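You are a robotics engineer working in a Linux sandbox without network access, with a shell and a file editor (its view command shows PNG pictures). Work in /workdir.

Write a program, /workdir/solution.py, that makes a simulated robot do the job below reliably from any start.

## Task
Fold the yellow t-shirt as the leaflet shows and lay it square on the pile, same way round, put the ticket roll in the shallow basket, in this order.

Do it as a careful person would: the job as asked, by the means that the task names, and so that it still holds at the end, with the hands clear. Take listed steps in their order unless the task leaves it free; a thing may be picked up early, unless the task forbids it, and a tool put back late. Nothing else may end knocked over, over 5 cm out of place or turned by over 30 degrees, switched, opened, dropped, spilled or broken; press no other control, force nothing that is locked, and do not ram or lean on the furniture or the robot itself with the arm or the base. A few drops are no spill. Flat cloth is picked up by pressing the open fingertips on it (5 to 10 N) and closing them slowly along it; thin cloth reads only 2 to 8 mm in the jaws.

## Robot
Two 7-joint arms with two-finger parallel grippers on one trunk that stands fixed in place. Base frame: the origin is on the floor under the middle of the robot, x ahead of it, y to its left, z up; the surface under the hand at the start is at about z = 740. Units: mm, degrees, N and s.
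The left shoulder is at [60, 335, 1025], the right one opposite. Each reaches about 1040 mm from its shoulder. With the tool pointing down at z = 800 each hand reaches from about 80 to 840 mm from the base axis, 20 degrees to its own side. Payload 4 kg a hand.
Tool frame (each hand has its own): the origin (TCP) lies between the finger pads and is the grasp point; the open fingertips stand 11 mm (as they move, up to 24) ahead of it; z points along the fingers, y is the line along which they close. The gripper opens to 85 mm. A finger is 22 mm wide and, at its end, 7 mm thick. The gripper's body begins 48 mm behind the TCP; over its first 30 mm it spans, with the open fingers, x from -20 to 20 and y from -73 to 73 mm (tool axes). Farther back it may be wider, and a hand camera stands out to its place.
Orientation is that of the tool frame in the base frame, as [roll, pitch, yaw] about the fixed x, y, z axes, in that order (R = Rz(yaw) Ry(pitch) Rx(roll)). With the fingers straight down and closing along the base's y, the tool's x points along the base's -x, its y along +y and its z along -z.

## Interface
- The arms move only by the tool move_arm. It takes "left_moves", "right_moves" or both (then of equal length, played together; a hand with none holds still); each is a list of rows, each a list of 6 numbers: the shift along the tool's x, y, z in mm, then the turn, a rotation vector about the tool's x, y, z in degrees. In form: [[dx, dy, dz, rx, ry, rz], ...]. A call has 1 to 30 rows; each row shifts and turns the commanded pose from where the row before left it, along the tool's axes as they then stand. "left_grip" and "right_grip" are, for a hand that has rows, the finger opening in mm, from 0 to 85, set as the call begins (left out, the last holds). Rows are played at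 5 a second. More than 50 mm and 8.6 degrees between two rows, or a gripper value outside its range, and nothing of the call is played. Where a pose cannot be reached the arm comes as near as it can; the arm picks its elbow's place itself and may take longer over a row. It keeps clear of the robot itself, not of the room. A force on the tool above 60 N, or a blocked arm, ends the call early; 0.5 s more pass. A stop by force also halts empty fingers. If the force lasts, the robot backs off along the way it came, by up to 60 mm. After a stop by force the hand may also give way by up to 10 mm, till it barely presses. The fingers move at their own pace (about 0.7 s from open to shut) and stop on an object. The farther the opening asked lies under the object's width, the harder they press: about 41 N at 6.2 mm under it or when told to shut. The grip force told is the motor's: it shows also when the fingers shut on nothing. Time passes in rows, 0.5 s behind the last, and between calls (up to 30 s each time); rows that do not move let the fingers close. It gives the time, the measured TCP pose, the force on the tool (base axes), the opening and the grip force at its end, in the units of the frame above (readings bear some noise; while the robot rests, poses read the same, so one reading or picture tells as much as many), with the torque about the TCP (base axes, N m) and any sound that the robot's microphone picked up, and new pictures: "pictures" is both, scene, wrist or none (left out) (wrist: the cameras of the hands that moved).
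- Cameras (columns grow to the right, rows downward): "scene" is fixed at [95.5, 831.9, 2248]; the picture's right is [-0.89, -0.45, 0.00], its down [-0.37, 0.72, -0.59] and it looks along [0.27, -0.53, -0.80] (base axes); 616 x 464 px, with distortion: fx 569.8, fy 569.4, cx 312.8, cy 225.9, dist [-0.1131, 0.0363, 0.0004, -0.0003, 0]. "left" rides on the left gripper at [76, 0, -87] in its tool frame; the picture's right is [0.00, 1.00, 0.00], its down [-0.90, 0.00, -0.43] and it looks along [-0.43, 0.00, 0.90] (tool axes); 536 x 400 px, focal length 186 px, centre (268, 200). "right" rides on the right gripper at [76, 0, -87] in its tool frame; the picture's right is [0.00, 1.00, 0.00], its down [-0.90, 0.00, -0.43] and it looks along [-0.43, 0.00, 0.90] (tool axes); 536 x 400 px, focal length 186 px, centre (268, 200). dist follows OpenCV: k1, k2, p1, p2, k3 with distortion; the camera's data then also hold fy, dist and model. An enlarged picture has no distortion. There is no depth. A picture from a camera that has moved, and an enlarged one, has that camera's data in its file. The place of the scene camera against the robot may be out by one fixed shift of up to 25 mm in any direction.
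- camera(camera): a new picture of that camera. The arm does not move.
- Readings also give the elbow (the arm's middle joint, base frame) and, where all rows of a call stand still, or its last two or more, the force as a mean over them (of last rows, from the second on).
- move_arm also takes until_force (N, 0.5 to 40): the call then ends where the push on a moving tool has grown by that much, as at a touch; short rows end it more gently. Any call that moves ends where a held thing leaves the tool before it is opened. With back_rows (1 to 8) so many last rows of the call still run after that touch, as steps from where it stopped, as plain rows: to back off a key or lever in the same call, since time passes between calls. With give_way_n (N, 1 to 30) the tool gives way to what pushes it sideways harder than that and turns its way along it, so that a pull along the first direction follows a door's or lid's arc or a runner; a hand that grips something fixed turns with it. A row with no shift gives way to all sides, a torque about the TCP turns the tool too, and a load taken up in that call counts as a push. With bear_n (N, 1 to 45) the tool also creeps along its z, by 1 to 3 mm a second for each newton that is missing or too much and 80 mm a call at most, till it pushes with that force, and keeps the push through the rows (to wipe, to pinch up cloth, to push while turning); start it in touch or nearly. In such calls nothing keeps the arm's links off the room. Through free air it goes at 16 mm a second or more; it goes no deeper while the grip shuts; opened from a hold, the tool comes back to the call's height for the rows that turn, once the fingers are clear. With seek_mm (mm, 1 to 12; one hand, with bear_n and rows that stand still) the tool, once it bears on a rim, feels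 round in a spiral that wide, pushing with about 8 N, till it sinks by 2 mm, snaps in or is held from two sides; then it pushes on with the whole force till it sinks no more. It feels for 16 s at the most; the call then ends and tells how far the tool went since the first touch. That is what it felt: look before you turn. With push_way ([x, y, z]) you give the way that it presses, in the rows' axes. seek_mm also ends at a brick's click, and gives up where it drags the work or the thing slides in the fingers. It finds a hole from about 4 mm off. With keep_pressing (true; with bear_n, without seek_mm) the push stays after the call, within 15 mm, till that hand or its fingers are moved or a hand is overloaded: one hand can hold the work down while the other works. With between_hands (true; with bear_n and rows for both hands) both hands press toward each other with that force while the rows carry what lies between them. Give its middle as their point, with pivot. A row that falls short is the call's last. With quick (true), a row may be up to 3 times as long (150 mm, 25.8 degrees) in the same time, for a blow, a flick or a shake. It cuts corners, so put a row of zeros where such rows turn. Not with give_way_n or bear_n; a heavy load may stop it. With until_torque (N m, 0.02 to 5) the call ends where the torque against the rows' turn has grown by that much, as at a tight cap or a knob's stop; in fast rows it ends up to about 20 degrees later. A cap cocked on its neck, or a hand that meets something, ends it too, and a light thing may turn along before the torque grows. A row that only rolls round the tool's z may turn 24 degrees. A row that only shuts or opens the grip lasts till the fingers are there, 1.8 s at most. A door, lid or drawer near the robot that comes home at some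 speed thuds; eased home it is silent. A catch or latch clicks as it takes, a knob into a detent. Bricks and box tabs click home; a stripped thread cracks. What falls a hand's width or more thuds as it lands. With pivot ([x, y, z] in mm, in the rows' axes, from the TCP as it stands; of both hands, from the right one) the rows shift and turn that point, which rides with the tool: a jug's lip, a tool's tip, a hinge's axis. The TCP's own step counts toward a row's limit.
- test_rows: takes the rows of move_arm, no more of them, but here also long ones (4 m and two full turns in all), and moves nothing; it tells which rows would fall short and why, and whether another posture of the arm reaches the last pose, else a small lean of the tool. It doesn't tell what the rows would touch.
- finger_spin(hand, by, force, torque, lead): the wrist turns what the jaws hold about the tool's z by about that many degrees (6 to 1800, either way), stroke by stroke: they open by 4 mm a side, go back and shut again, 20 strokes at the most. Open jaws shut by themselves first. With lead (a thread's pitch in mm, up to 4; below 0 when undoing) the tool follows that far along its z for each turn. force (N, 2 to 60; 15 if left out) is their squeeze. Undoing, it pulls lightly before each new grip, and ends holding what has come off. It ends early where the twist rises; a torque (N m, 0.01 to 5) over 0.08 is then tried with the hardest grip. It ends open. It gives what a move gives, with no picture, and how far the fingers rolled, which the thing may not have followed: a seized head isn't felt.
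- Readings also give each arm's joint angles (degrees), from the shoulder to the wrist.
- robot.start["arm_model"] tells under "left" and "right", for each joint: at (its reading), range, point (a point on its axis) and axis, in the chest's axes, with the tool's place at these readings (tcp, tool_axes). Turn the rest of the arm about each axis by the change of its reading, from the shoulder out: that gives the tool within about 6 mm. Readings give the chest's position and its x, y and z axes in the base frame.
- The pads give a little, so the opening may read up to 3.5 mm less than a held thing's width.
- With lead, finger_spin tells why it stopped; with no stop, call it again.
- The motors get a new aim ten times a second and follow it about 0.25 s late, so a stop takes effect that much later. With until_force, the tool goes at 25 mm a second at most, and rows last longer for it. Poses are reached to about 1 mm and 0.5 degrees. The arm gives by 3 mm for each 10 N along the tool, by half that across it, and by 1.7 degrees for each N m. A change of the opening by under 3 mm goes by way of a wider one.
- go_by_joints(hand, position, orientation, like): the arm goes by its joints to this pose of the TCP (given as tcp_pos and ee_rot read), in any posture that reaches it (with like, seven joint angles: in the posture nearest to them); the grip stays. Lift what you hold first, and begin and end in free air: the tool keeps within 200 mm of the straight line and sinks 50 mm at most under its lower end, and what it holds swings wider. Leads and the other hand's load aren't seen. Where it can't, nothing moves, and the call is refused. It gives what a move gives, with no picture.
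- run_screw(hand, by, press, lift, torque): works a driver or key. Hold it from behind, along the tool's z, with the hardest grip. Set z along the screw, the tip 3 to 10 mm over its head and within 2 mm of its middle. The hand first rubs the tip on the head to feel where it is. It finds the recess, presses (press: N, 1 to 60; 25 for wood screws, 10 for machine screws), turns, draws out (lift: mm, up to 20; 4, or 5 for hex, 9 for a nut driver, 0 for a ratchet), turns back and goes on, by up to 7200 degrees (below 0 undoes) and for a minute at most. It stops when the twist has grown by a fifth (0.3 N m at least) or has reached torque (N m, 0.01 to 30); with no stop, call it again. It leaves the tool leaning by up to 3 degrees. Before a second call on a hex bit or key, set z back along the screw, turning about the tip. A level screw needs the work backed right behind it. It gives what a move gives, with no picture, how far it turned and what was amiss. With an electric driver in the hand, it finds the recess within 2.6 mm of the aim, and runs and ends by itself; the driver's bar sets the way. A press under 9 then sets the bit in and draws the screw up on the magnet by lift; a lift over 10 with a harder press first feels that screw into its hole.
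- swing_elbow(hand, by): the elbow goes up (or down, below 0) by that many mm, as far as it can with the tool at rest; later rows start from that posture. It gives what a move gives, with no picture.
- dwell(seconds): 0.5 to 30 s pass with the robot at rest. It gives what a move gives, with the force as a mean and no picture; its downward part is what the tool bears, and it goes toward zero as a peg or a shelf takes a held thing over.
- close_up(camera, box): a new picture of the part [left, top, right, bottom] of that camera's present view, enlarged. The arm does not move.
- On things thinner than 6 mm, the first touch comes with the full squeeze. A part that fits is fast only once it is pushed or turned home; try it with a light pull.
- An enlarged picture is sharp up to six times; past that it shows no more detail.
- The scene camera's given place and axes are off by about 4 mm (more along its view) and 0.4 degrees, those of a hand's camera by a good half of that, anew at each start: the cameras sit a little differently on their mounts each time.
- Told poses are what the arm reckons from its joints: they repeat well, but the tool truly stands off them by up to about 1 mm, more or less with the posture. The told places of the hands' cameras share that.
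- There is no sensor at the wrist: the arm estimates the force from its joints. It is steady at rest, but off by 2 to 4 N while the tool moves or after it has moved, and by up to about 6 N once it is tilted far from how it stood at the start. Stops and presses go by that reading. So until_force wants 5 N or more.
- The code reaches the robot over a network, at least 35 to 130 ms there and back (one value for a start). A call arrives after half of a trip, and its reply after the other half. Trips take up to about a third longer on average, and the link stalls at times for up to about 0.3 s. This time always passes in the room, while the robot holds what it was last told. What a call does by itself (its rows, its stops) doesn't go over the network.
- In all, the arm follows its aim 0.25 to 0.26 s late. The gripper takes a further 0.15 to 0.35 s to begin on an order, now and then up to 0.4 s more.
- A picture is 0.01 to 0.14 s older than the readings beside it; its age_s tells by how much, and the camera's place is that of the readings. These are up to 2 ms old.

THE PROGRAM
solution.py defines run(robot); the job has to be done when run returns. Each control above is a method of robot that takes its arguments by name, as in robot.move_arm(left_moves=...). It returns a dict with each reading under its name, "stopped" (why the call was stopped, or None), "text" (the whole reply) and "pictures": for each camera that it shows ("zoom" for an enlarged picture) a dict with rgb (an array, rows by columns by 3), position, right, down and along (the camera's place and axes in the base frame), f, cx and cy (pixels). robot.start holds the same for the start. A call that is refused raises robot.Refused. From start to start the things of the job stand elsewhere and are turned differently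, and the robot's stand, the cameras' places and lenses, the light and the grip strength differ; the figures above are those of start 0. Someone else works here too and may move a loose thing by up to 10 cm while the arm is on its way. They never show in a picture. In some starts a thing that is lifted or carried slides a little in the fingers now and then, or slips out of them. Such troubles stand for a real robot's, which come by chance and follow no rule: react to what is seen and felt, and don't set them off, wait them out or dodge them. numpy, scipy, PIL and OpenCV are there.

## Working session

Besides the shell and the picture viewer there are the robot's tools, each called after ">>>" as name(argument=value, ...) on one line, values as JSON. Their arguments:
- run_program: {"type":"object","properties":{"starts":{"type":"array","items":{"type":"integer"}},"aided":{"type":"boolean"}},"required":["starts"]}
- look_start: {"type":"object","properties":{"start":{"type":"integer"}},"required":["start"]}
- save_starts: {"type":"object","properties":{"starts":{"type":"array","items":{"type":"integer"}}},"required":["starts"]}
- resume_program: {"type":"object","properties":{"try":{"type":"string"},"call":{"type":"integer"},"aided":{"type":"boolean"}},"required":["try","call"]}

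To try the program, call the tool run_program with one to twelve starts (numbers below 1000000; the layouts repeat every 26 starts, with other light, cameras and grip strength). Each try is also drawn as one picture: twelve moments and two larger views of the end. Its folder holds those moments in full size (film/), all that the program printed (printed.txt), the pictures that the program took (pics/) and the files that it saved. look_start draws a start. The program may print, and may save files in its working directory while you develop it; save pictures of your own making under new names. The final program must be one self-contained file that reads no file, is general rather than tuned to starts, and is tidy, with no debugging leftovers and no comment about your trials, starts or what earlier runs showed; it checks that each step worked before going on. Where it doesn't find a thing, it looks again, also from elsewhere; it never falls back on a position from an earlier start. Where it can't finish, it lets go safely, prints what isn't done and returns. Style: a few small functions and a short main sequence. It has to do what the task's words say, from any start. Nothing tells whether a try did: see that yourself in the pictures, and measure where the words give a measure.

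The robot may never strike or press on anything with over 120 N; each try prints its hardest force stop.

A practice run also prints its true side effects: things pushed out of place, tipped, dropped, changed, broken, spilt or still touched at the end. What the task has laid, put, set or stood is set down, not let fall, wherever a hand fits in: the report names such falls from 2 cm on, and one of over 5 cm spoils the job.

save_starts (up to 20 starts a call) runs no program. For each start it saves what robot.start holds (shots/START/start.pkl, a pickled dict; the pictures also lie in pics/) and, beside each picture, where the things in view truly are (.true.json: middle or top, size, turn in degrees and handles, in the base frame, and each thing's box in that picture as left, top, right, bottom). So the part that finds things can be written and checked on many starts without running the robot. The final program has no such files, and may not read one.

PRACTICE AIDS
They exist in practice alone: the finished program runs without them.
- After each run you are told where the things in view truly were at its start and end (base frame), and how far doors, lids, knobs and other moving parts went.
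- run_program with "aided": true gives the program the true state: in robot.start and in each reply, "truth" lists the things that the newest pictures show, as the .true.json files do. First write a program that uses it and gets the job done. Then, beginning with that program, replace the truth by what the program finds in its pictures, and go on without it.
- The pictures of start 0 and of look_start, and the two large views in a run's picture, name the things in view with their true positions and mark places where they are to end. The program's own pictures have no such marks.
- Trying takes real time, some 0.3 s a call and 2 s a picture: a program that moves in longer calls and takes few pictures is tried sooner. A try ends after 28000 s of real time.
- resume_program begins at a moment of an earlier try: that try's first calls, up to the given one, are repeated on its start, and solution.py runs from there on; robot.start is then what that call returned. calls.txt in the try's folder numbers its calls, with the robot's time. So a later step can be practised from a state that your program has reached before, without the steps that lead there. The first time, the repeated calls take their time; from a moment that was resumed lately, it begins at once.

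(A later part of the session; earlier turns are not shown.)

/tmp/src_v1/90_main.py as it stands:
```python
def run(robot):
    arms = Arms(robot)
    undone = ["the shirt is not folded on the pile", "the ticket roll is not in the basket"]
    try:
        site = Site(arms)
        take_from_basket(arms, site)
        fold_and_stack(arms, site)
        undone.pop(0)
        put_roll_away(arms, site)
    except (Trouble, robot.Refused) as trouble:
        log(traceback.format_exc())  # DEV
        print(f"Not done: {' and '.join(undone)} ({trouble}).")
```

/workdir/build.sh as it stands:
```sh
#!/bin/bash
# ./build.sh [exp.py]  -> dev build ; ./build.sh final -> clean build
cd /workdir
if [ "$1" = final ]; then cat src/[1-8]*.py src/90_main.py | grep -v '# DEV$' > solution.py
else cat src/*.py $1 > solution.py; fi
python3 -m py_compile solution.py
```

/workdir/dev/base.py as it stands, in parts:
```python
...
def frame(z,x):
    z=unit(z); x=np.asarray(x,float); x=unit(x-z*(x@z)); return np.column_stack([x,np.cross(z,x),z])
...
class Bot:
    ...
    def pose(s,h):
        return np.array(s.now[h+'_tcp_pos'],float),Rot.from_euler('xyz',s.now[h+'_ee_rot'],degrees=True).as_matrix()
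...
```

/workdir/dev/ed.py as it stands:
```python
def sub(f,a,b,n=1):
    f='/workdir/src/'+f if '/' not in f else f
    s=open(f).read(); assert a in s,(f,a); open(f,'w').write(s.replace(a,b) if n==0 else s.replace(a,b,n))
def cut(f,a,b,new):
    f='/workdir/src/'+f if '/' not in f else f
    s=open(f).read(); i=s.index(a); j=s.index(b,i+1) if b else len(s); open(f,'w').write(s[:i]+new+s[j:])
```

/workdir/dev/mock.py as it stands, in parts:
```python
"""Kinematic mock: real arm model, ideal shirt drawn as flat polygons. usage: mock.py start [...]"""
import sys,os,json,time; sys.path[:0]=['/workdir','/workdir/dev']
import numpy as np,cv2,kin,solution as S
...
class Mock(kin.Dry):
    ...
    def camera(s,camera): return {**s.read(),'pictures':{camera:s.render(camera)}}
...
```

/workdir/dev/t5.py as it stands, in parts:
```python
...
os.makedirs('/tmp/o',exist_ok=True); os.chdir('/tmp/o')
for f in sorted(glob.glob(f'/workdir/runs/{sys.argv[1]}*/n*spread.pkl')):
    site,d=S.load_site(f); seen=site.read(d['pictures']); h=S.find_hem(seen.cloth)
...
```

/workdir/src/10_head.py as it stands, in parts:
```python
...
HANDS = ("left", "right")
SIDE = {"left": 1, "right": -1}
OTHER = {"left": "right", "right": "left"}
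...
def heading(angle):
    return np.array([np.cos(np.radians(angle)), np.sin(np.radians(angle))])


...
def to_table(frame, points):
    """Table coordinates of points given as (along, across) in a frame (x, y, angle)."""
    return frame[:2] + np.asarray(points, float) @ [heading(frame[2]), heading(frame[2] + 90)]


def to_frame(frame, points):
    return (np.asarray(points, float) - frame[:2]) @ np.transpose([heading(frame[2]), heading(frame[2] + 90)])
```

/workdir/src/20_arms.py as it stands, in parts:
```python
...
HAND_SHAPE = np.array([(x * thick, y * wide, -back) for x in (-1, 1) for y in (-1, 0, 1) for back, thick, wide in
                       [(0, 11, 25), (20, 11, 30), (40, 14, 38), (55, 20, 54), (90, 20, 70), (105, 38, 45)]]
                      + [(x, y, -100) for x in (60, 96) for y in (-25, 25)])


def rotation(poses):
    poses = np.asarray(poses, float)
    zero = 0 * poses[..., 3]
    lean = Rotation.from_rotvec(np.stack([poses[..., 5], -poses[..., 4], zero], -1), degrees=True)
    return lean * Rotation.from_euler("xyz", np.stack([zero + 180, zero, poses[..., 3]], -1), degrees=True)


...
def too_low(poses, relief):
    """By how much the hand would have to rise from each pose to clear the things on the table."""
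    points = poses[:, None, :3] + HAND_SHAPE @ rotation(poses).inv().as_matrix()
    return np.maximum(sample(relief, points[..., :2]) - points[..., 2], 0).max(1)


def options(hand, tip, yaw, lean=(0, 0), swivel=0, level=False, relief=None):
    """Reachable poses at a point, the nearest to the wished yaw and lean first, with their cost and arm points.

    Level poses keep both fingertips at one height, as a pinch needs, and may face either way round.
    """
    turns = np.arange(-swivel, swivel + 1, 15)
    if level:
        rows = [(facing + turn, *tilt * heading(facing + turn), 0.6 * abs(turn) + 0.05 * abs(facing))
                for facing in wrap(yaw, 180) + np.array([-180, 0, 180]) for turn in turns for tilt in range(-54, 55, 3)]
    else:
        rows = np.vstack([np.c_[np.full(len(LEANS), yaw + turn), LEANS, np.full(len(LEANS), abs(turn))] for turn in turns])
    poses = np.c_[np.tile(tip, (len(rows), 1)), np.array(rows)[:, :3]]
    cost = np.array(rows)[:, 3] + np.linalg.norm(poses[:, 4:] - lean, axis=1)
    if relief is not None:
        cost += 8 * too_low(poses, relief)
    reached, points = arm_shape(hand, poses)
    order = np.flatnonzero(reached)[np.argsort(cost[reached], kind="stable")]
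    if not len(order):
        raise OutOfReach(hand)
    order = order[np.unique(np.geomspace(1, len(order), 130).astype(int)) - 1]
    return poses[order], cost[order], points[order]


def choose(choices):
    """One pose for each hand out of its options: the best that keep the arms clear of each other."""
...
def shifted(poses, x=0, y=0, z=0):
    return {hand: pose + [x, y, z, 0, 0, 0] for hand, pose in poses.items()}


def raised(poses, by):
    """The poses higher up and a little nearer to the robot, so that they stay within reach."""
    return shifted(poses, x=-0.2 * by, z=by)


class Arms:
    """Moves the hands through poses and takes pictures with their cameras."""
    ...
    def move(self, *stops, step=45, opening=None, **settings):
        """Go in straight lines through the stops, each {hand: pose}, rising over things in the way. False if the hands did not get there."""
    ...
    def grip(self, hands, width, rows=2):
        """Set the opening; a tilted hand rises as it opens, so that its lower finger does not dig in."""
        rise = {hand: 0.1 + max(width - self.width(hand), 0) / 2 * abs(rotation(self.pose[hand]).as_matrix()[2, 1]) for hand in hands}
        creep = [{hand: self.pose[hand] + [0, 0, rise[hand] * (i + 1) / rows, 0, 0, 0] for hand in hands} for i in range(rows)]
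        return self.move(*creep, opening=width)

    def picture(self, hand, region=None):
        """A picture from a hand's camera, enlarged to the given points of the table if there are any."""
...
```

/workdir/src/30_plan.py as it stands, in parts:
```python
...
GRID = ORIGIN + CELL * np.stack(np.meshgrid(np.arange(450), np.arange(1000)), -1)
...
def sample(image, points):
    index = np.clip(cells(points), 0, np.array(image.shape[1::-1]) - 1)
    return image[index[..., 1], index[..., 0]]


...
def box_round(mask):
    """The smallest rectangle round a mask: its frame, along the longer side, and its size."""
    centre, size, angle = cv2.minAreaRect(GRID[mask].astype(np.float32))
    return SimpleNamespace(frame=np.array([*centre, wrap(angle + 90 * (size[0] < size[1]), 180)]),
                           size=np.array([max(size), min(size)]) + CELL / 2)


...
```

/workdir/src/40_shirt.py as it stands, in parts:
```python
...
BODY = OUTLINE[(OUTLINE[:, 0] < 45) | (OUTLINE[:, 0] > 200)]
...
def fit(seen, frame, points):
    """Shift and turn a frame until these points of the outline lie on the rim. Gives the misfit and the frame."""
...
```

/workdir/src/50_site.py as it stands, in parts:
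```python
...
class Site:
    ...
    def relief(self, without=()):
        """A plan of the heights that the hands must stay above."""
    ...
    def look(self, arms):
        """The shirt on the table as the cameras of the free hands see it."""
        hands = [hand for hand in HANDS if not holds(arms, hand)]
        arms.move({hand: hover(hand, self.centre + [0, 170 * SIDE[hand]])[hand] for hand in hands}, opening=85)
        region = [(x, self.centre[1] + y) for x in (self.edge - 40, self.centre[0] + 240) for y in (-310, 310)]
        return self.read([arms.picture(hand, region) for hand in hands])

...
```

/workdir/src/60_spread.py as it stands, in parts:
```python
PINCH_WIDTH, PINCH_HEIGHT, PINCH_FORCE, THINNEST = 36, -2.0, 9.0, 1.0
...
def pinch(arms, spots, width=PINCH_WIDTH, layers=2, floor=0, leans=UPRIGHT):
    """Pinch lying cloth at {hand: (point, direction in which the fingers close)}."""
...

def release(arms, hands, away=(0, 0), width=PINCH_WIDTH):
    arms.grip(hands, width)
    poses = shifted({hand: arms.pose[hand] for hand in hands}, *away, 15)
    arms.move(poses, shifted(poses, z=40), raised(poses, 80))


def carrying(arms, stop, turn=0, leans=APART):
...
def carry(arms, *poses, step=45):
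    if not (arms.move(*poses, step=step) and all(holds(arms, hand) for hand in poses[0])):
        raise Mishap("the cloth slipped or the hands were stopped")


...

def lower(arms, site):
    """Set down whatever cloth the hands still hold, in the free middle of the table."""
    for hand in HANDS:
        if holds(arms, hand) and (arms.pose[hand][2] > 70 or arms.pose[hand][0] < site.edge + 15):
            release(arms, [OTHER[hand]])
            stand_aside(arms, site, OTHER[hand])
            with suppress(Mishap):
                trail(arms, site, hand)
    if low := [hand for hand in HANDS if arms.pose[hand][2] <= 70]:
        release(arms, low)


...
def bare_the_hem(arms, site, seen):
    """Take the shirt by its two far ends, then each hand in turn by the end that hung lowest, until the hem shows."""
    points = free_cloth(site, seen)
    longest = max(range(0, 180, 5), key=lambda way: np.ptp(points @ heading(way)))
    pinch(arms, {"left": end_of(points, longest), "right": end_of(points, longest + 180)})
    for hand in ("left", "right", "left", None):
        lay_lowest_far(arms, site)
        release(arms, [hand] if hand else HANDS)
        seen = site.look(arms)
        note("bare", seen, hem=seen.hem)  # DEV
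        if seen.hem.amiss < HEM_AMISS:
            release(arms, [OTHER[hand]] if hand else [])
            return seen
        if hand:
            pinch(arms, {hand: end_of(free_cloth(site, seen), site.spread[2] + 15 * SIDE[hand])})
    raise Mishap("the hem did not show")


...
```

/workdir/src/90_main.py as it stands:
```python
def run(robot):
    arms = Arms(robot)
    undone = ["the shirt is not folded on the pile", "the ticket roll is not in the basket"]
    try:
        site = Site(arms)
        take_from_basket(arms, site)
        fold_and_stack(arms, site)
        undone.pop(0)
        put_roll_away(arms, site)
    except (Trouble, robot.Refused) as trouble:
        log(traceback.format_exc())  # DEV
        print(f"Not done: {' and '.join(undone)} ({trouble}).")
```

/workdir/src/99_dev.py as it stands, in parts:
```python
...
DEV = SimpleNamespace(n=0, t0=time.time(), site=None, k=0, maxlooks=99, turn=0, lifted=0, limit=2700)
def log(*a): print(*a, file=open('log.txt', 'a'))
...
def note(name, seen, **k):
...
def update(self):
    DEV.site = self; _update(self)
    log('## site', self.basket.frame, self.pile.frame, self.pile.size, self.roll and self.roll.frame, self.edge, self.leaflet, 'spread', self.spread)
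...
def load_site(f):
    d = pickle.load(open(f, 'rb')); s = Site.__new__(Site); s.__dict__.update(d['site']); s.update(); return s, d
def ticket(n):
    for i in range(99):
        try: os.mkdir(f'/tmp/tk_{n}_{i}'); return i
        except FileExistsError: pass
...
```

View /workdir/pics/m.png

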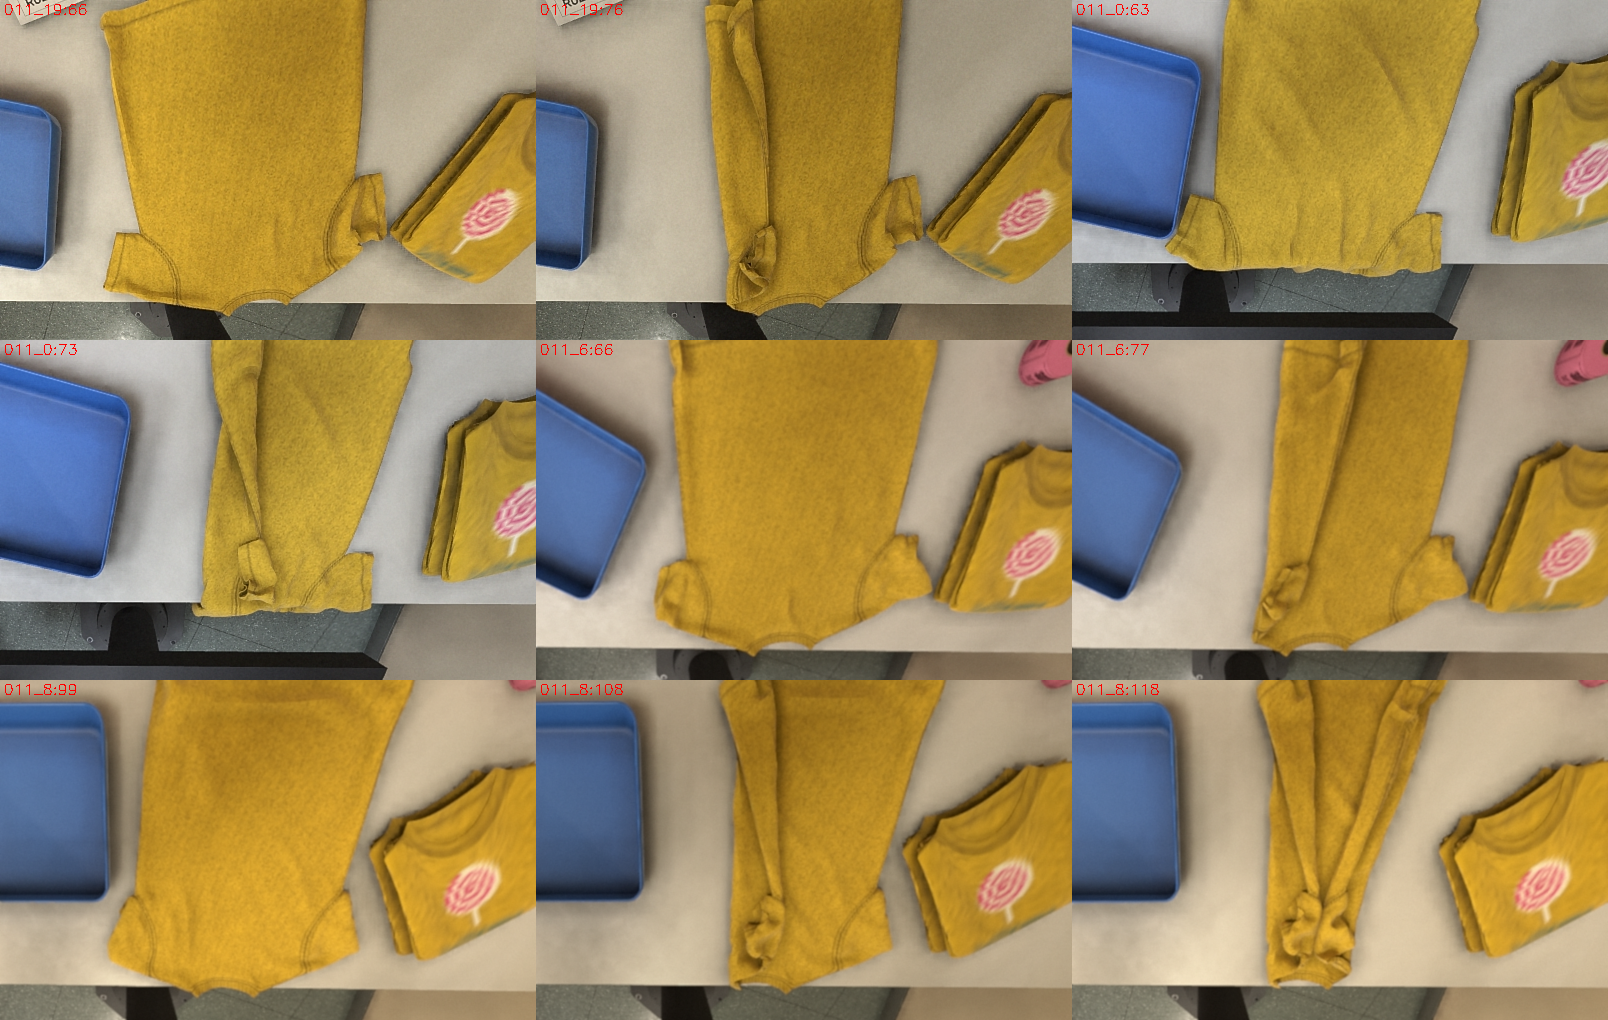

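```bash
cd /workdir && cat > lg <<'EOF'
#!/bin/bash
# lg run|file from to [width]
f=/workdir/runs/$1/log.txt; [ -f "$1" ] && f=$1
awk -v a=$2 -v b=$3 '/^[0-9]+ /{n=$1} n>=a&&n<=b' $f | head -70 | sed 's/array//g; s/np.float[0-9]*//g; s/  */ /g; s/\[ /[/g; s/the force on the tool//; s/\.0\([],]\)/\1/g; s/, /,/g; s/!! stops so far.*//; s/[a-z_]*>\([a-z_]*>[a-z_]*\)/\1/; s/F\[0 0 0\]//g' | cut -c1-${4:-190}
EOF
./lg 011_start19 53 76 160; grep truth runs/011_start8/log.txt | sed -n 8,10p; ./lg 011_start8 43 45 200; ./lg 011_start0 77 77 400; grep -E '^(70|71|72) ' runs/011_start19/joints.txt
```

```text
53 [988|105.2] release>grip l[359 179 776][82 0 -8] F[-2 -1 -1] w36.0 
 truth [[605,186,742],[643,-113,749],[401,-137,772],[374,179,750]] [433,0,757] 0.58 795.0
54 [997|106.4] bare_the_hem>release l[344 178 871][82 0 -8] F[0 -1 0] w36.4 
 truth [[605,186,742],[643,-113,749],[401,-137,771],[354,190,745]] [432,1,757] 0.59 795.0
55 [1004|109.8] pinch>press l[589 182 783][6 0 1] F[-1 -1 1] w36.4 r[627 -92 786][5 0 -1] F[1 2 0] w36.0 
 truth [[605,186,742],[643,-113,749],[401,-137,772],[354,190,745]] [432,1,757] 0.59 795.0
56 [1011|110.8] pinch>press l[589 182 765][6 0 0] F[-2 -1 6] w36.4 r[626 -92 765][5 0 0] F[0 2 7] w36.0 
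 truth [[606,186,742],[643,-114,741],[401,-137,772],[354,190,745]] [433,1,757] 0.59 795.0
57 [1017|111.5] pinch>press l[590 181 765][6 0 0] F[-3 -1 7] w36.7 r[626 -93 765][5 1 0] F[0 0 9] w36.0 
58 [1039|113.7] pinch>grip l[590 179 766][6 0 0] F[-2 -4 8] w2.7 r[626 -90 766][5 1 0] F[0 2 9] w4.4 
 truth [[610,183,748],[642,-100,741],[404,-141,769],[354,191,745]] [433,1,757] 0.57 793.0
59 [1055|115.4] lay_by_hem>carry l[566 183 892][6 0 -8] F[-2 -1 -1] w2.7 r[600 -84 893][5 0 9] F[0 0 1] w3.7 
 truth [[586,184,874],[616,-88,861],[437,-140,763],[379,213,744]] [470,14,757] 0.45 890.0
60 [1125|123.3] sweep>carry l[624 248 786][15 0 -8] F[-1 -1 0] w2.7 r[699 -14 785][14 0 9] F[0 2 -2] w3.7 
 truth [[643,251,767],[716,-13,752],[395,-168,756],[296,266,748]] [278,9,739] 0.93 783.0
61 [1133|124.1] sweep>carry l[639 252 769][15 0 -9] F[-2 -1 -1] w2.7 r[714 -10 771][15 4 9] F[0 1 0] w3.7 
 truth [[657,256,750],[732,-11,742],[403,-162,753],[308,268,748]] [290,11,742] 0.94 767.0
62 [1145|125.7] release>grip l[638 252 772][15 0 -8] F[-2 -1 -1] w36.0 r[713 -10 771][15 3 9] F[0 0 1] w35.7 
 truth [[652,271,743],[736,-26,741],[403,-162,753],[309,268,748]] [290,11,742] 0.96 767.0
63 [1150|127.6] lay_by_hem>release l[631 254 866][15 0 -8] F[-2 -1 -2] w36.0 r[705 -7 866][15 3 9] F[-1 1 -2] w35.7 
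 truth [[652,271,743],[736,-27,742],[403,-162,753],[309,268,748]] [290,11,742] 0.96 767.0
64 [1153|130.7] spread_out>look l[424 239 1113][0 0 0] F[-1 -2 -1] w85.3 r[426 -102 1112][0 0 0] F[0 0 2] w85.3 
## n066_spread area 139160.0 print 0.0 {'hem': ((12.08),([253.5,55.5,8.6]))}
## open 1972.0 5300.0
## fold_side [252.6 62. 7.1] 1 90.0 [404.5 151. ] [124.9 182. ]
67 [1164|135.4] pinch>press l[632 272 785][-83 1 -11] F[0 -1 0] w36.4 r[361 248 782][-83 -3 24] F[-1 0 -2] w36.4 
 truth [[652,271,742],[736,-27,742],[403,-162,753],[309,268,748]] [290,11,742] 0.96 767.0
68 [1169|136.4] pinch>press l[632 272 764][-83 1 -11] F[0 -1 3] w36.4 r[361 249 767][-83 -3 24] F[0 0 9] w36.4 
 truth [[650,269,741],[736,-27,742],[403,-162,753],[309,270,748]] [290,11,742] 0.96 767.0
69 [1179|137.2] pinch>press l[632 272 764][-83 1 -11] F[-1 -1 6] w36.7 r[361 249 767][-83 -3 24] F[0 -1 9] w36.4 
 truth [[650,270,741],[736,-27,742],[403,-162,753],[309,270,748]] [290,11,742] 0.96 767.0
70 [1240|142.9] pinch>grip l[632 272 766][-83 2 -11] F[-2 0 7] w3.7 r[362 250 768][-83 -2 24] F[0 1 11] w3.7 
 truth [[634,266,741],[734,-28,742],[403,-162,753],[330,277,748]] [293,24,742] 0.95 764.0
71 [1286|147.4] swing>carry l[645 163 774][-83 0 0] F[-1 0 2] w3.7 r[378 80 772][-83 0 36] F[-2 3 8] w3.7 
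 truth [[647,162,747],[734,-28,742],[403,-162,753],[368,117,768]] [292,23,742] 0.71 768.0
72 [1311|149.7] release>grip l[646 163 773][-83 0 0] F[-1 -1 1] w36.4 r[378 79 771][-83 0 36] F[1 2 3] w36.7 
 truth [[647,161,749],[729,-29,744],[402,-163,753],[356,112,768]] [284,17,742] 0.72 768.0
73 [1323|151] fold_side>release l[632 154 869][-83 0 0] F[-1 -2 0] w36.4 r[362 72 864][-83 0 36] F[-1 0 0] w36.4 
 truth [[644,163,753],[729,-29,744],[402,-163,753],[358,108,770]] [284,15,742] 0.72 770.0
74 [1330|154.2] fold_sides>look l[423 239 1114][0 0 0] F[-1 -2 0] w84.7 r[426 -102 1112][-1 0 0] F[0 2 1] w85.3 
## n076_side area 102060.0 print 0.0 {'fit': ((8.516),([256. ,77.5,3.5])),'crease': ([47.2,72.4,88.1])}
!! MISHAP the first side did not fold over
   truth [[415, 112, 749], [383, -47, 746], [424, -233, 768], [352, 59, 747]] [326.0, -188.0, 744.0] 0.46 791.0
   truth [[416, 113, 747], [383, -47, 746], [419, -238, 768], [352, 59, 747]] [327.0, -189.0, 744.0] 0.46 783.0
   truth [[405, 107, 751], [382, -49, 746], [419, -232, 773], [347, 57, 746]] [336.0, -194.0, 745.0] 0.44 786.0
43 [722|85.5] lay_lowest_far>carry l[569 -73 893][30 0 -8] F[-2 0 -2] w3.5 r[405 -228 892][89 0 8]  w3.5 
 truth [[454,86,744],[531,-35,742],[369,-188,872],[569,-75,876]] [440,-246,821] 0.3 893.0
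44 [749|88.3] sweep>carry l[654 27 1182][79 18 -15] F[-1 0 -2] w3.5 r[657 -205 1181][139 12 8] F[0 -1 -2] w3.5 
 truth [[686,54,838],[681,-202,831],[620,-218,1145],[659,24,1165]] [705,-191,1109] 0.16 1173.0
45 [788|92.8] bare_the_hem>lay_lowest_far l[655 108 1182][79 14 -13] F[-2 0 -1] w2.5 r[657 -288 1184][139 12 8] F[-1 -2 0] w3.5 stopped in row 19 (left hand):  changed by as much as was asked; the com
 truth [[695,-301,742],[595,-393,845],[626,-316,1156],[730,-335,856]] [652,-310,1086] 0.11 1178.0
77 [1355|166.7] pinch>press l[324 -34 1025][-32 0 0] F[2 -1 0] w36.5 r[429 -250 1026][-31 0 -1] F[2 0 1] w36.5 !! left hand out of reach,approached as far as the arm can: row 5 (row 5: the arm would meet the other arm; short by 13.0 mm and 4.0 degrees) !! right hand out of reach,approached as far as the arm can: row 5 (row 5: the arm would meet the other arm; short by 23.0 mm and 5.0 degrees)
!! MISHAP the hands were stopped on their way to the cloth
70 [-13, 55, -23, 80, 10, 46, 76] [394, 411, 1268] [62, 53, 12, 84, -49, 34, -101] [223, -34, 1276]
71 [9, 57, -14, 67, 15, 58, 58] [410, 278, 1253] [4, 57, -47, 117, -60, -8, -50] [411, -310, 1255]
72 [9, 58, -14, 67, 15, 58, 58] [410, 278, 1252] [5, 57, -46, 117, -60, -7, -50] [411, -308, 1256]
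```

```bash
cd /workdir && cat > /tmp/e.py <<'EOF'
import sys; sys.path.insert(0,'/workdir/dev')
from ed import *
sub('20_arms.py','''for y in (-25, 25)])
''','''for y in (-25, 25)])
OVER_TABLE = np.where(HAND_SHAPE[:, 2] < -30, 12, -50)
''')
sub('20_arms.py','''    return np.maximum(sample(relief, points[..., :2]) - points[..., 2], 0).max(1)''','''    return np.maximum(np.maximum(sample(relief, points[..., :2]), OVER_TABLE) - points[..., 2], 0).max(1)''')
sub('20_arms.py','level=False, relief=None):','level=False, relief=None, like=None):')
sub('20_arms.py','''    if relief is not None:
''','''    if like is not None:
        cost = 0.2 * cost + np.degrees((rotation(poses) * like.inv()).magnitude())
    if relief is not None:
''')
sub('50_site.py','self.centre + [0, 170 * SIDE[hand]])[hand]','self.centre + [0, 170 * SIDE[hand]], ahead=9)[hand]')
sub('50_site.py','self.centre[0] + 240','self.centre[0] + 260')
sub('60_spread.py','''            release(arms, [OTHER[hand]] if hand else [])
''','''            lower(arms, site)
''')
sub('60_spread.py','''def release(arms, hands, away=(0, 0), width=PINCH_WIDTH):
    arms.grip(hands, width)
    poses = shifted({hand: arms.pose[hand] for hand in hands}, *away, 15)
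    arms.move(poses, shifted(poses, z=40), raised(poses, 80))
''','''def release(arms, hands, away=(0, 0), width=PINCH_WIDTH):
    """Open the fingers and draw them back the way they point, then up."""
    arms.grip(hands, width)
    poses = shifted({hand: arms.pose[hand] - np.r_[rotation(arms.pose[hand]).apply([0, 0, 30]), 0, 0, 0] for hand in hands}, *away)
    arms.move(poses, shifted(poses, z=30), raised(poses, 70))
''')
sub('99_dev.py','def ticket(n):','''def resume(robot, f):
    r = robot.camera(camera='left'); p = dict(r['pictures']); r = robot.camera(camera='right'); p.update(r['pictures']); robot.start = {**r, 'pictures': p}
    arms = Arms(robot); site, _ = load_site('/workdir/runs/' + f); arms.relief = site.relief(); return arms, site
def snap(arms, name):
    ims = [arms.picture(h)['rgb'][90:400, 100:436, ::-1] for h in HANDS]
    cv2.imwrite(f'n{DEV.n:03d}_{name}.png', np.hstack(ims))
def ticket(n):''')
EOF
python3 /tmp/e.py
cat > exp.py <<'EOF'
def swing2(arms, points, crease, last, loss, lift, part):
    began = {h: rotation(arms.pose[h]) for h in points}; poses = dict(arms.pose); stops = []
    axis = np.r_[heading(crease[2] - 90), 0]
    for angle in np.linspace(0, last, 6)[1:]:
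        ch = {}
        for hand, point in points.items():
            radius, along = to_frame(crease, point)
            out, up = (radius - loss[hand] * angle / last) * heading(angle) * [1, 0.85] + [0, lift * angle / last]
            like = Rotation.from_rotvec(axis * angle * part, degrees=True) * began[hand]
            ch[hand] = options(hand, np.r_[to_table(crease, (out, along)), up + 3], poses[hand][3], poses[hand][4:], 45, relief=arms.relief, like=like)
        poses = choose(ch); stops.append(poses)
    for h in points:
        t = rotation(poses[h]) * began[h].inv()
        log('## end', h, arms.pose[h], poses[h], 'tail', t.apply(np.r_[heading(crease[2]), 0]), 'normal', t.apply([0, 0, 1]))
    carry(arms, *stops, step=32)

def fold2(arms, site, seen, frame, side, distance, V):
    near, far = HANDS[::-side]
    cloth = to_frame(frame, GRID[seen.cloth]) * [1, side]
    hem = cloth[np.argmax(cloth.sum(1))] - V['hem']
    inner = to_frame(frame, GRID[(seen.outside < -V['inset']) & (site.room > 18) & (GRID[..., 0] > site.edge + 25)]) * [1, side]
    sleeve = inner[np.argmax(inner[:, 1] - abs(inner[:, 0] - 130))]
    points = {near: to_table(frame, sleeve * [1, side]), far: to_table(frame, hem * [1, side])}
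    log("## fold_side", frame, side, distance, hem, sleeve)
    crease = np.r_[to_table(frame, (0, side * distance)), frame[2] + side * 90]
    way = {near: frame[2] + side * V['near'][0], far: frame[2] + side * V['far'][0]}
    pinch(arms, {h: (p, way[h] + 90) for h, p in points.items()}, width=V['w'], leans={near: V['near'][1] * heading(way[near]), far: V['far'][1] * heading(way[far])})
    swing2(arms, points, crease, V['last'], {near: V['loss'][0], far: V['loss'][1]}, V['lift'], V['part'])
    snap(arms, 'held')
    release(arms, HANDS, away=-8 * heading(crease[2]), width=V['w'])

V1 = dict(hem=[22, 9], inset=10, near=(90, 18), far=(-90, 45), w=30, last=160, loss=(28, 18), lift=12, part=1)
V2 = dict(hem=[14, 12], inset=10, near=(40, 42), far=(-45, 45), w=30, last=170, loss=(14, 10), lift=18, part=1)
def experiment(robot):
    arms, site = resume(robot, '011_start19/n066_spread.pkl')
    seen = site.look(arms); a, frame = fit(seen, site.spread, BODY); note('flat', seen, fit=(a, frame), hem=seen.hem)
    fold2(arms, site, seen, frame, 1, 90, V2)
    seen = site.look(arms); a, frame = fit(seen, frame, BODY[BODY[:, 1] < 60]); note('side', seen, fit=(a, frame))
    fold2(arms, site, seen, frame, -1, 90, V1)
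    seen = site.look(arms); note('side', seen, fit=(a, frame), box=box_round(seen.cloth))
EOF
./build.sh exp.py; cp dev/mockhooks.py /tmp/hooks.bak; echo "if 'resume(' in open('/workdir/exp.py').read() and hasattr(S,'experiment'): m.shirt=[S.to_table(np.array([290,11,15.4]),S.OUTLINE)]" >> dev/mockhooks.py; python3 dev/mock.py 19 | cut -c1-300; grep -E '^## (end|fold)' /tmp/mocklog19.txt | sed 's/  */ /g'
```

```text
    ~~~~~~^^^^^^^^^^^^^^^^^^^^^^^^^^^^^^^^^^^^^^^^^^^^^^^^^^^^^^^^^^^^^^^^^^^^^^^^^^^^^^^^^^^^^^^^^^^^^^^^
  File "/workdir/solution.py", line 1059, in swing2
    carry(arms, *stops, step=32)
    ~~~~~^^^^^^^^^^^^^^^^^^^^^^^
  File "/workdir/solution.py", line 622, in carry
    raise Mishap("the cloth slipped or the hands were stopped")
solution.Mishap: the cloth slipped or the hands were stopped

19 calls 26 time 38 gap 11 @ 12 [] spread [288.    9.6  16. ] cpu 6
## fold_side [286.6 14.7 14.8] 1 90 [410.3 140. ] [130.1 204.9]
## end right [360. 246. -3.9 54.8 19. 27. ] [414.7 38.9 35.9 -5.2 6. 63. ] tail [0.6 0.6 0.5] normal [ 0.5 -0.8 0.4]
## end left [647.5 254.8 -3.9 -30.2 28.5 -16.6] [670.4 168.4 26.9 -60.2 15. 54. ] tail [0.1 0.2 1. ] normal [ 0.1 -1. 0.2]
## fold_side [286.7 16.1 14.5] -1 90 [405. 142.7] [130.1 213.4]
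## end left [ 466. -158. -3.9 -75.5 4.5 -17.4] [412.7 48.3 42.7 -90.5 21. -63. ] tail [-0.1 -0.7 0.7] normal [-0.3 0.7 0.6]
## end right [714.4 -20.8 -3.9 89.5 0.4 42. ] [693.1 61.8 25.1 119.5 39. -30. ] tail [-0. -0. 1.] normal [-0.6 0.8 0. ]
```

```bash
cd /workdir && python3 - <<'EOF'
import numpy as np, solution as S
np.set_printoptions(precision=2,suppress=True)
for y0,t0 in [(40,35),(60,30),(90,20),(20,35),(0,0),(-45,35),(-90,40),(0,20)]:
    R0=S.rotation([0,0,0,y0,*t0*S.heading(y0)])
    for turn,lean in [(-90,(35,45)),(-120,(45,30)),(-150,(52,10)),(-60,(15,58))]:
        p=np.array([0,0,0,y0+turn,*lean],float); t=S.rotation(p)*R0.inv()
        print(y0,t0,'|',turn,lean,'tail',t.apply([0,1,0]),'n',t.apply([0,0,1]),'minh',S.too_low(p[None]+[500,0,0,0,0,0],np.full(S.GRID.shape[:2],-50.)).round())
EOF
```

```text
40 35 | -90 (35, 45) tail [0.94 0.1  0.33] n [-0.02 -0.94  0.34] minh [30.]
40 35 | -120 (45, 30) tail [ 0.93 -0.33  0.18] n [-0.37 -0.88  0.29] minh [26.]
40 35 | -150 (52, 10) tail [ 0.68 -0.73  0.09] n [-0.72 -0.64  0.26] minh [24.]
40 35 | -60 (15, 58) tail [0.75 0.5  0.43] n [ 0.37 -0.86  0.36] minh [33.]
60 30 | -90 (35, 45) tail [0.96 0.13 0.27] n [-0.03 -0.85  0.53] minh [29.]
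60 30 | -120 (45, 30) tail [ 0.94 -0.31  0.11] n [-0.32 -0.81  0.48] minh [24.]
60 30 | -150 (52, 10) tail [ 0.7  -0.71  0.02] n [-0.64 -0.62  0.45] minh [24.]
60 30 | -60 (15, 58) tail [0.76 0.54 0.36] n [ 0.3  -0.79  0.54] minh [34.]
90 20 | -90 (35, 45) tail [0.95 0.02 0.3 ] n [-0.2  -0.7   0.69] minh [28.]
90 20 | -120 (45, 30) tail [ 0.9  -0.41  0.14] n [-0.39 -0.63  0.67] minh [26.]
90 20 | -150 (52, 10) tail [ 0.62 -0.79  0.04] n [-0.61 -0.45  0.66] minh [25.]
90 20 | -60 (15, 58) tail [0.81 0.44 0.4 ] n [ 0.06 -0.73  0.68] minh [30.]
20 35 | -90 (35, 45) tail [ 0.9  -0.04  0.44] n [-0.14 -0.97  0.19] minh [29.]
20 35 | -120 (45, 30) tail [ 0.84 -0.46  0.28] n [-0.52 -0.84  0.16] minh [23.]
20 35 | -150 (52, 10) tail [ 0.55 -0.82  0.18] n [-0.84 -0.53  0.14] minh [24.]
20 35 | -60 (15, 58) tail [0.77 0.35 0.53] n [ 0.29 -0.94  0.2 ] minh [34.]
0 0 | -90 (35, 45) tail [ 0.83 -0.22  0.51] n [-0.51 -0.66  0.54] minh [34.]
0 0 | -120 (45, 30) tail [ 0.71 -0.6   0.36] n [-0.67 -0.45  0.59] minh [32.]
0 0 | -150 (52, 10) tail [ 0.37 -0.89  0.26] n [-0.78 -0.15  0.6 ] minh [31.]
0 0 | -60 (15, 58) tail [0.78 0.16 0.61] n [-0.22 -0.84  0.5 ] minh [36.]
-45 35 | -90 (35, 45) tail [ 0.56 -0.53  0.63] n [-0.67 -0.74 -0.03] minh [40.]
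-45 35 | -120 (45, 30) tail [ 0.36 -0.79  0.5 ] n [-0.92 -0.39  0.04] minh [33.]
-45 35 | -150 (52, 10) tail [-0.02 -0.91  0.41] n [-0.99  0.06  0.08] minh [29.]
-45 35 | -60 (15, 58) tail [ 0.67 -0.24  0.7 ] n [-0.25 -0.96 -0.09] minh [45.]
-90 40 | -90 (35, 45) tail [ 0.3  -0.59  0.74] n [-0.93 -0.37  0.09] minh [28.]
-90 40 | -120 (45, 30) tail [ 0.11 -0.75  0.65] n [-0.97  0.04  0.22] minh [26.]
-90 40 | -150 (52, 10) tail [-0.22 -0.78  0.59] n [-0.84  0.46  0.29] minh [25.]
-90 40 | -60 (15, 58) tail [ 0.46 -0.41  0.79] n [-0.67 -0.75 -0.01] minh [36.]
0 20 | -90 (35, 45) tail [ 0.83 -0.22  0.51] n [-0.41 -0.87  0.29] minh [34.]
0 20 | -120 (45, 30) tail [ 0.71 -0.6   0.36] n [-0.7  -0.65  0.3 ] minh [32.]
0 20 | -150 (52, 10) tail [ 0.37 -0.89  0.26] n [-0.91 -0.29  0.31] minh [31.]
0 20 | -60 (15, 58) tail [0.78 0.16 0.61] n [-0.   -0.97  0.26] minh [36.]
```

```bash
cd /workdir && cat > /tmp/e.py <<'EOF'
import sys; sys.path.insert(0,'/workdir/dev')
from ed import *
sub('20_arms.py',', like=None):','):')
sub('20_arms.py','''    if like is not None:
        cost = 0.2 * cost + np.degrees((rotation(poses) * like.inv()).magnitude())
''','')
cut('/workdir/exp.py','def swing2','def fold2','''def swing2(arms, points, crease, last, loss, lift, leans):
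    began = dict(arms.pose); stops = []
    for angle in np.linspace(0, last, 6)[1:]:
        ch = {}
        for hand, point in points.items():
            radius, along = to_frame(crease, point); k = angle / last
            out, up = (radius - loss[hand] * k) * heading(angle) * [1, 0.85] + [0, lift * k]
            ch[hand] = options(hand, np.r_[to_table(crease, (out, along)), up + 3], began[hand][3], (1 - k) * began[hand][4:] + k * np.array(leans[hand]), 0, relief=arms.relief)
        poses = choose(ch); stops.append(poses)
    for h in points:
        t = rotation(poses[h]) * rotation(began[h]).inv()
        log('## end', h, arms.pose[h], poses[h], 'tail', t.apply(np.r_[heading(crease[2]), 0]), 'normal', t.apply([0, 0, 1]))
    carry(arms, *stops, step=32)

''')
sub('/workdir/exp.py',"V['part'])","{near: np.multiply(V['end'][0], [1, side]), far: np.multiply(V['end'][1], [1, side])})")
cut('/workdir/exp.py','V1 =','def experiment','''V1 = dict(hem=[22, 9], inset=10, near=(90, 18), far=(-90, 45), w=30, last=160, loss=(28, 18), lift=12, end=[(0, 63), (0, 35)])
V2 = dict(hem=[18, 12], inset=12, near=(15, 15), far=(0, 5), w=32, last=175, loss=(12, 12), lift=10, end=[(10, 35), (5, 15)])
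''')
EOF
python3 /tmp/e.py; ./build.sh exp.py;  python3 dev/mock.py 19 | tail -1| cut -c1-300; grep -E '^## (end|fold)' /tmp/mocklog19.txt | sed 's/  */ /g'; ./lg /tmp/mocklog19.txt 24 28 | head -5
```

```text
19 calls 32 time 39 gap 26 @ 6 [] spread [288.    9.6  16. ] cpu 4
## fold_side [286.6 14.7 14.8] 1 90 [406.3 140. ] [129.5 203. ]
## end right [360. 244. -3.9 29.8 13. 7.5] [414.5 37.6 20.5 29.8 9. 36. ] tail [-0.3 0.8 0.5] normal [ 0.1 -0.5 0.9]
## end left [643.7 253.8 -3.9 14.8 5.8 1.5] [666.1 168.9 15.8 14.8 6. 15. ] tail [-0.3 0.9 0.2] normal [-0. -0.2 1. ]
## fold_side [286.7 16.1 14.5] -1 90 [405. 142.7] [130.1 213.4]
## end left [ 466. -158. -3.9 -75.5 4.5 -17.4] [412.7 48.3 42.7 -75.5 -9. -60. ] tail [ 0.3 -0.7 0.6] normal [0.2 0.7 0.7]
## end right [714.4 -20.8 -3.9 89.5 0.4 42. ] [693.1 61.8 25.1 89.5 21. -15. ] tail [-0. -0.5 0.9] normal [-0.2 0.8 0.5]
24 [3|29.8] fold2pinch>grip l[464 -151 759][-76 5 -17]  w4 r[714 -37 754][89 0 42]  w4 
## end left [466. -158. -3.9 -75.5 4.5 -17.4] [412.7 48.3 42.7 -75.5 -9. -60. ] tail [0.3 -0.7 0.6] normal [0.2 0.7 0.7]
## end right [714.4 -20.8 -3.9 89.5 0.4 42. ] [693.1 61.8 25.1 89.5 21. -15. ] tail [-0. -0.5 0.9] normal [-0.2 0.8 0.5]
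25 [4|33.1] fold2>swing2>carry l[416 69 794][-76 -9 -60]  w4 r[685 68 787][89 21 -15]  w4 
28 [4|34.2] fold2release>grip l[416 69 799][-76 -9 -60]  w30.0 r[685 68 791][89 21 -15]  w30.0 
```

>>> resume_program(try="011_start19", call=66, aided=true)

```text
start 19: the program ran to its end; ended at 131 s after 2 calls; force stops 0; side effects: none; picture: runs/012_start19/film.png
truly, at the start (base frame, mm): yellow t-shirt middle [490.0, 457.0, 782.0], its own corners (two of the hem, then the upper outer ends) [[466.0, 426.0, 746.0], [486.0, 482.0, 745.0], [480.0, 544.0, 745.0], [528.0, 398.0, 745.0]], the middle of its top edge [488.0, 502.0, 796.0], 18% lying open; ticket roll middle [748.0, -164.0, 755.0], turned -102.0 degrees; shallow basket middle [481.0, 459.0, 770.0], turned -99.0 degrees; raffle lollipop carton middle [780.0, 525.0, 890.0], turned -92.0 degrees; raffle lollipop carton middle [780.0, 525.0, 790.0], turned -88.0 degrees; folded yellow t-shirt middle [464.0, -292.0, 771.0], turned -113.0 degrees; folded yellow t-shirt middle [473.0, -287.0, 750.0], turned -116.0 degrees
truly, at the end (base frame, mm): yellow t-shirt middle [477.0, 69.0, 743.0], its own corners (two of the hem, then the upper outer ends) [[652.0, 271.0, 743.0], [736.0, -27.0, 742.0], [403.0, -162.0, 753.0], [309.0, 268.0, 748.0]], the middle of its top edge [290.0, 11.0, 742.0], 96% lying open; ticket roll middle [748.0, -164.0, 755.0], turned -102.0 degrees; shirt basket top [481.0, 459.0, 744.0], turned -99.0 degrees; folded yellow t-shirt middle [464.0, -292.0, 771.0], turned -113.0 degrees; folded yellow t-shirt middle [473.0, -287.0, 750.0], turned -116.0 degrees; shallow basket middle [481.0, 459.0, 770.0], turned -99.0 degrees
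 site.relief(); return arms, site
  File "solution.py", line 162, in __init__
    self.pose = {hand: self.measured(hand) for hand in HANDS}
                       ~~~~~~~~~~~~~^^^^^^
  File "solution.py", line 167, in measured
    turn = Rotation.from_euler("xyz", self.reply[hand + "_ee_rot"], degrees=True)
                                      ~~~~~~~~~~^^^^^^^^^^^^^^^^^^
KeyError: 'left_ee_rot'
```

```bash
cd /workdir; r=$(ls runs | tail -1); ls runs/$r; ./lg $r 5 40 170
```

```text
calls.txt
film
film.png
joints.txt
log.txt
pics
printed.txt
solution.py
```

```bash
cd /workdir && sed -i "s/robot.start = {\*\*r, 'pictures': p}/robot.start = {**robot.dwell(seconds=0.5), 'pictures': p}/" src/99_dev.py && ./build.sh exp.py
```

```text
(no output)
```

>>> resume_program(try="011_start19", call=66, aided=true)

```text
start 19: the program ran to its end; ended at 180 s after 30 calls; force stops 0; side effects: none; picture: runs/013_start19/film.png
truly, at the start (base frame, mm): yellow t-shirt middle [490.0, 457.0, 782.0], its own corners (two of the hem, then the upper outer ends) [[466.0, 426.0, 746.0], [486.0, 482.0, 745.0], [480.0, 544.0, 745.0], [528.0, 398.0, 745.0]], the middle of its top edge [488.0, 502.0, 796.0], 18% lying open; ticket roll middle [748.0, -164.0, 755.0], turned -102.0 degrees; shallow basket middle [481.0, 459.0, 770.0], turned -99.0 degrees; raffle lollipop carton middle [780.0, 525.0, 890.0], turned -92.0 degrees; raffle lollipop carton middle [780.0, 525.0, 790.0], turned -88.0 degrees; folded yellow t-shirt middle [464.0, -292.0, 771.0], turned -113.0 degrees; folded yellow t-shirt middle [473.0, -287.0, 750.0], turned -116.0 degrees
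truly, at the end (base frame, mm): yellow t-shirt middle [486.0, 63.0, 748.0], its own corners (two of the hem, then the upper outer ends) [[686.0, 172.0, 755.0], [703.0, 68.0, 766.0], [442.0, -22.0, 766.0], [428.0, 15.0, 751.0]], the middle of its top edge [299.0, 15.0, 742.0], 53% lying open; ticket roll middle [748.0, -164.0, 755.0], turned -102.0 degrees; shirt basket top [481.0, 459.0, 744.0], turned -99.0 degrees; folded yellow t-shirt middle [464.0, -292.0, 771.0], turned -113.0 degrees; folded yellow t-shirt middle [473.0, -287.0, 750.0], turned -116.0 degrees; shallow basket middle [481.0, 459.0, 770.0], turned -99.0 degrees
```

```bash
cd /workdir; r=$(ls runs | tail -1); ls runs/$r | grep png; ./lg $r 5 40 170
```

```text
film.png
n006_flat.png
n014_held.png
n019_side.png
n025_held.png
n030_side.png
7 [15|139.2] fold2pinch>press l[644 256 786][16 6 2] F[-1 0 0] w31.6 r[344 255 786][32 13 8] F[1 2 1] w32.3 
8 [25|140.2] fold2pinch>press l[645 256 766][16 6 2] F[-1 -1 3] w31.6 r[345 256 767][32 13 8] F[-1 0 4] w32.3 
 truth [[650,275,741],[736,-27,742],[403,-162,753],[309,269,748]] [290,11,742] 0.96 767.0
9 [36|141] fold2pinch>press l[645 256 766][16 6 2] F[-2 -1 4] w31.6 r[345 256 767][32 13 8] F[0 -1 6] w32.3 
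10 [48|141.8] fold2pinch>press l[646 256 766][16 6 1] F[-2 -1 6] w31.6 r[345 256 767][32 13 8] F[0 -1 8] w32.3 
11 [134|147.5] fold2pinch>grip l[647 255 766][17 6 1] F[0 -3 7] w3.7 r[346 257 767][32 13 8] F[1 1 9] w2.7 
 truth [[657,258,744],[737,-21,747],[406,-159,754],[317,265,746]] [293,21,742] 0.94 765.0
## end right [350. 258. -2.6 31.6 12.8 7.9] [422.4 15.1 22. 31.6 9. 36. ] tail [-0.3 0.8 0.5] normal [0.1 -0.5 0.9]
## end left [646.2 257.4 -3.9 16.6 5.7 1.7] [670. 177.5 15.6 16.6 6. 15. ] tail [-0.3 0.9 0.2] normal [-0. -0.2 1. ]
12 [180|151.2] fold2>swing2>carry l[668 171 780][16 6 15] F[-2 -1 0] w3.1 r[418 1 782][31 9 36] F[-1 0 0] w2.7 
 truth [[678,180,760],[737,-21,747],[406,-159,754],[417,28,760]] [293,21,742] 0.72 782.0
 truth [[678,179,759],[737,-21,747],[406,-159,754],[418,27,761]] [293,21,742] 0.72 782.0
15 [204|152.8] fold2release>grip l[668 170 784][16 6 15] F[-1 -2 0] w32.3 r[418 1 788][31 9 36] F[-2 -1 0] w31.6 
 truth [[679,177,765],[737,-21,747],[406,-159,754],[420,19,755]] [293,20,742] 0.72 777.0
16 [216|154.7] experiment>fold2>release l[653 155 881][16 6 15] F[0 -2 0] w32.3 r[402 -24 882][31 9 36]  w31.6 
 truth [[685,171,755],[737,-21,747],[406,-159,754],[420,19,755]] [293,20,742] 0.72 777.0
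17 [220|157.7] experiment>look l[422 238 1114][0 9 0] F[-1 -2 -1] w85.3 r[421 -102 1115][0 9 0] F[2 1 0] w85.3 
## n019_side area 107724.0 print 0.0 {'fit': ((5.452),([288.7,4.4,17.2]))}
## fold_side [288.7 4.4 17.2] -1 90 [396.8 144.1] [128.3 178.3]
20 [230|162.8] fold2pinch>press l[462 -121 786][-73 6 -17] F[-1 0 -2] w29.6 r[710 -34 784][92 -2 42] F[-1 0 0] w29.9 
21 [238|163.8] fold2pinch>press l[462 -121 767][-73 6 -17] F[0 0 4] w29.9 r[711 -33 766][92 -2 42] F[-2 0 6] w30.3 
 truth [[685,171,755],[737,-21,742],[406,-159,754],[420,19,755]] [293,20,742] 0.72 777.0
22 [319|169.5] fold2pinch>grip l[462 -121 768][-73 5 -17] F[0 0 6] w3.7 r[710 -32 766][92 -2 42] F[-2 0 6] w2.7 
 truth [[686,172,755],[722,-21,742],[425,-160,753],[427,16,755]] [299,15,742] 0.71 776.0
## end left [464. -128. 0.9 -72.8 5.3 -17.2] [421.1 10.5 32.5 -72.8 -6. -57. ] tail [0.3 -0.8 0.6] normal [0.2 0.6 0.8]
## end right [710.3 -15.9 4.1 92.2 -1.6 42. ] [684.3 68.2 25.5 92.2 21. -15. ] tail [0. -0.5 0.9] normal [-0.3 0.8 0.5]
23 [371|173.2] fold2>swing2>carry l[423 32 786][-73 -6 -57] F[-1 0 0] w3.1 r[675 74 788][92 21 -15] F[1 1 2] w2.7 
 truth [[686,172,755],[695,55,766],[440,-23,770],[427,15,750]] [299,15,742] 0.53 787.0
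 truth [[686,172,755],[696,55,766],[440,-23,770],[427,15,750]] [299,15,742] 0.53 786.0
26 [398|175.6] fold2release>grip l[424 31 791][-73 -6 -57] F[-1 0 -2] w29.9 r[675 72 791][92 21 -15] F[3 2 2] w29.6 
 truth [[686,172,755],[692,47,766],[442,-22,765],[428,14,750]] [299,15,742] 0.53 784.0
27 [408|176.7] experiment>fold2>release l[409 64 877][-73 -6 -57]  w29.9 r[648 88 888][92 21 -15] F[1 1 3] w29.6 
 truth [[686,172,755],[703,68,767],[442,-22,766],[428,15,751]] [299,15,742] 0.53 791.0
28 [420|180.2] experiment>look l[420 238 1115][0 9 0]  w85.3 r[421 -102 1114][0 9 0] F[-1 2 2] w85.3 
 truth [[686,172,755],[703,68,766],[442,-22,766],[428,15,751]] [299,15,742] 0.53 791.0
## n030_side area 78092.0 print 0.0 {'fit': ((5.452),([288.7,4.4,17.2])),'box': (([493.9,71.5,17.9]),([444.9,188.8]))}
```

```bash
cd /workdir && cat > dev/ex.py <<'EOF'
"""ex.py run [cols]: montage of an experiment: held snaps and raw crops of looks"""
import sys,glob,pickle,cv2,numpy as np,os
sys.path.insert(0,'/workdir'); cols=int(sys.argv[2]) if len(sys.argv)>2 else 4; pat=sys.argv[3] if len(sys.argv)>3 else 'n*.png'; ims=[]; W=int(sys.argv[4]) if len(sys.argv)>4 else 340
def add(im,t):
    k=min(W/im.shape[1],W/im.shape[0]); im=cv2.resize(im,None,fx=k,fy=k,interpolation=cv2.INTER_AREA)[:W,:W]; b=np.zeros((W,W,3),'u1'); b[:im.shape[0],:im.shape[1]]=im; cv2.putText(b,t,(3,14),0,.5,(0,0,255),1); ims.append(b)
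for f in sorted(glob.glob(f'/workdir/runs/{sys.argv[1]}*/'+pat)):
    t=f.split('start')[-1][:-4].replace('/n',':')
    if 'flat' in t: continue
    if os.path.exists(f[:-3]+'pkl'):
        for p in pickle.load(open(f[:-3]+'pkl','rb'))['pictures'][:int(os.environ.get('V',2))]:
            im=p['rgb'].astype(int); y=(im[...,2]<.55*im[...,1])&(im[...,0]>im[...,1]); n,l,st,c=cv2.connectedComponentsWithStats(y.astype('u1')); i=1+st[1:,4].argmax(); x,yy,w,h=st[i,:4]; s=max(w,h)//2+12; cx,cy=x+w//2,yy+h//2
            add(p['rgb'][max(cy-s,0):cy+s,max(cx-s,0):cx+s,::-1],t)
    else:
        im=cv2.imread(f); add(im[:,:im.shape[1]//2],t); add(im[:,im.shape[1]//2:],t)
while len(ims)%cols: ims.append(ims[0]*0)
cv2.imwrite('/workdir/pics/m.png',np.vstack([np.hstack(ims[i:i+cols]) for i in range(0,len(ims),cols)]))
EOF
python3 dev/ex.py 013
```

```text
(no output)
```

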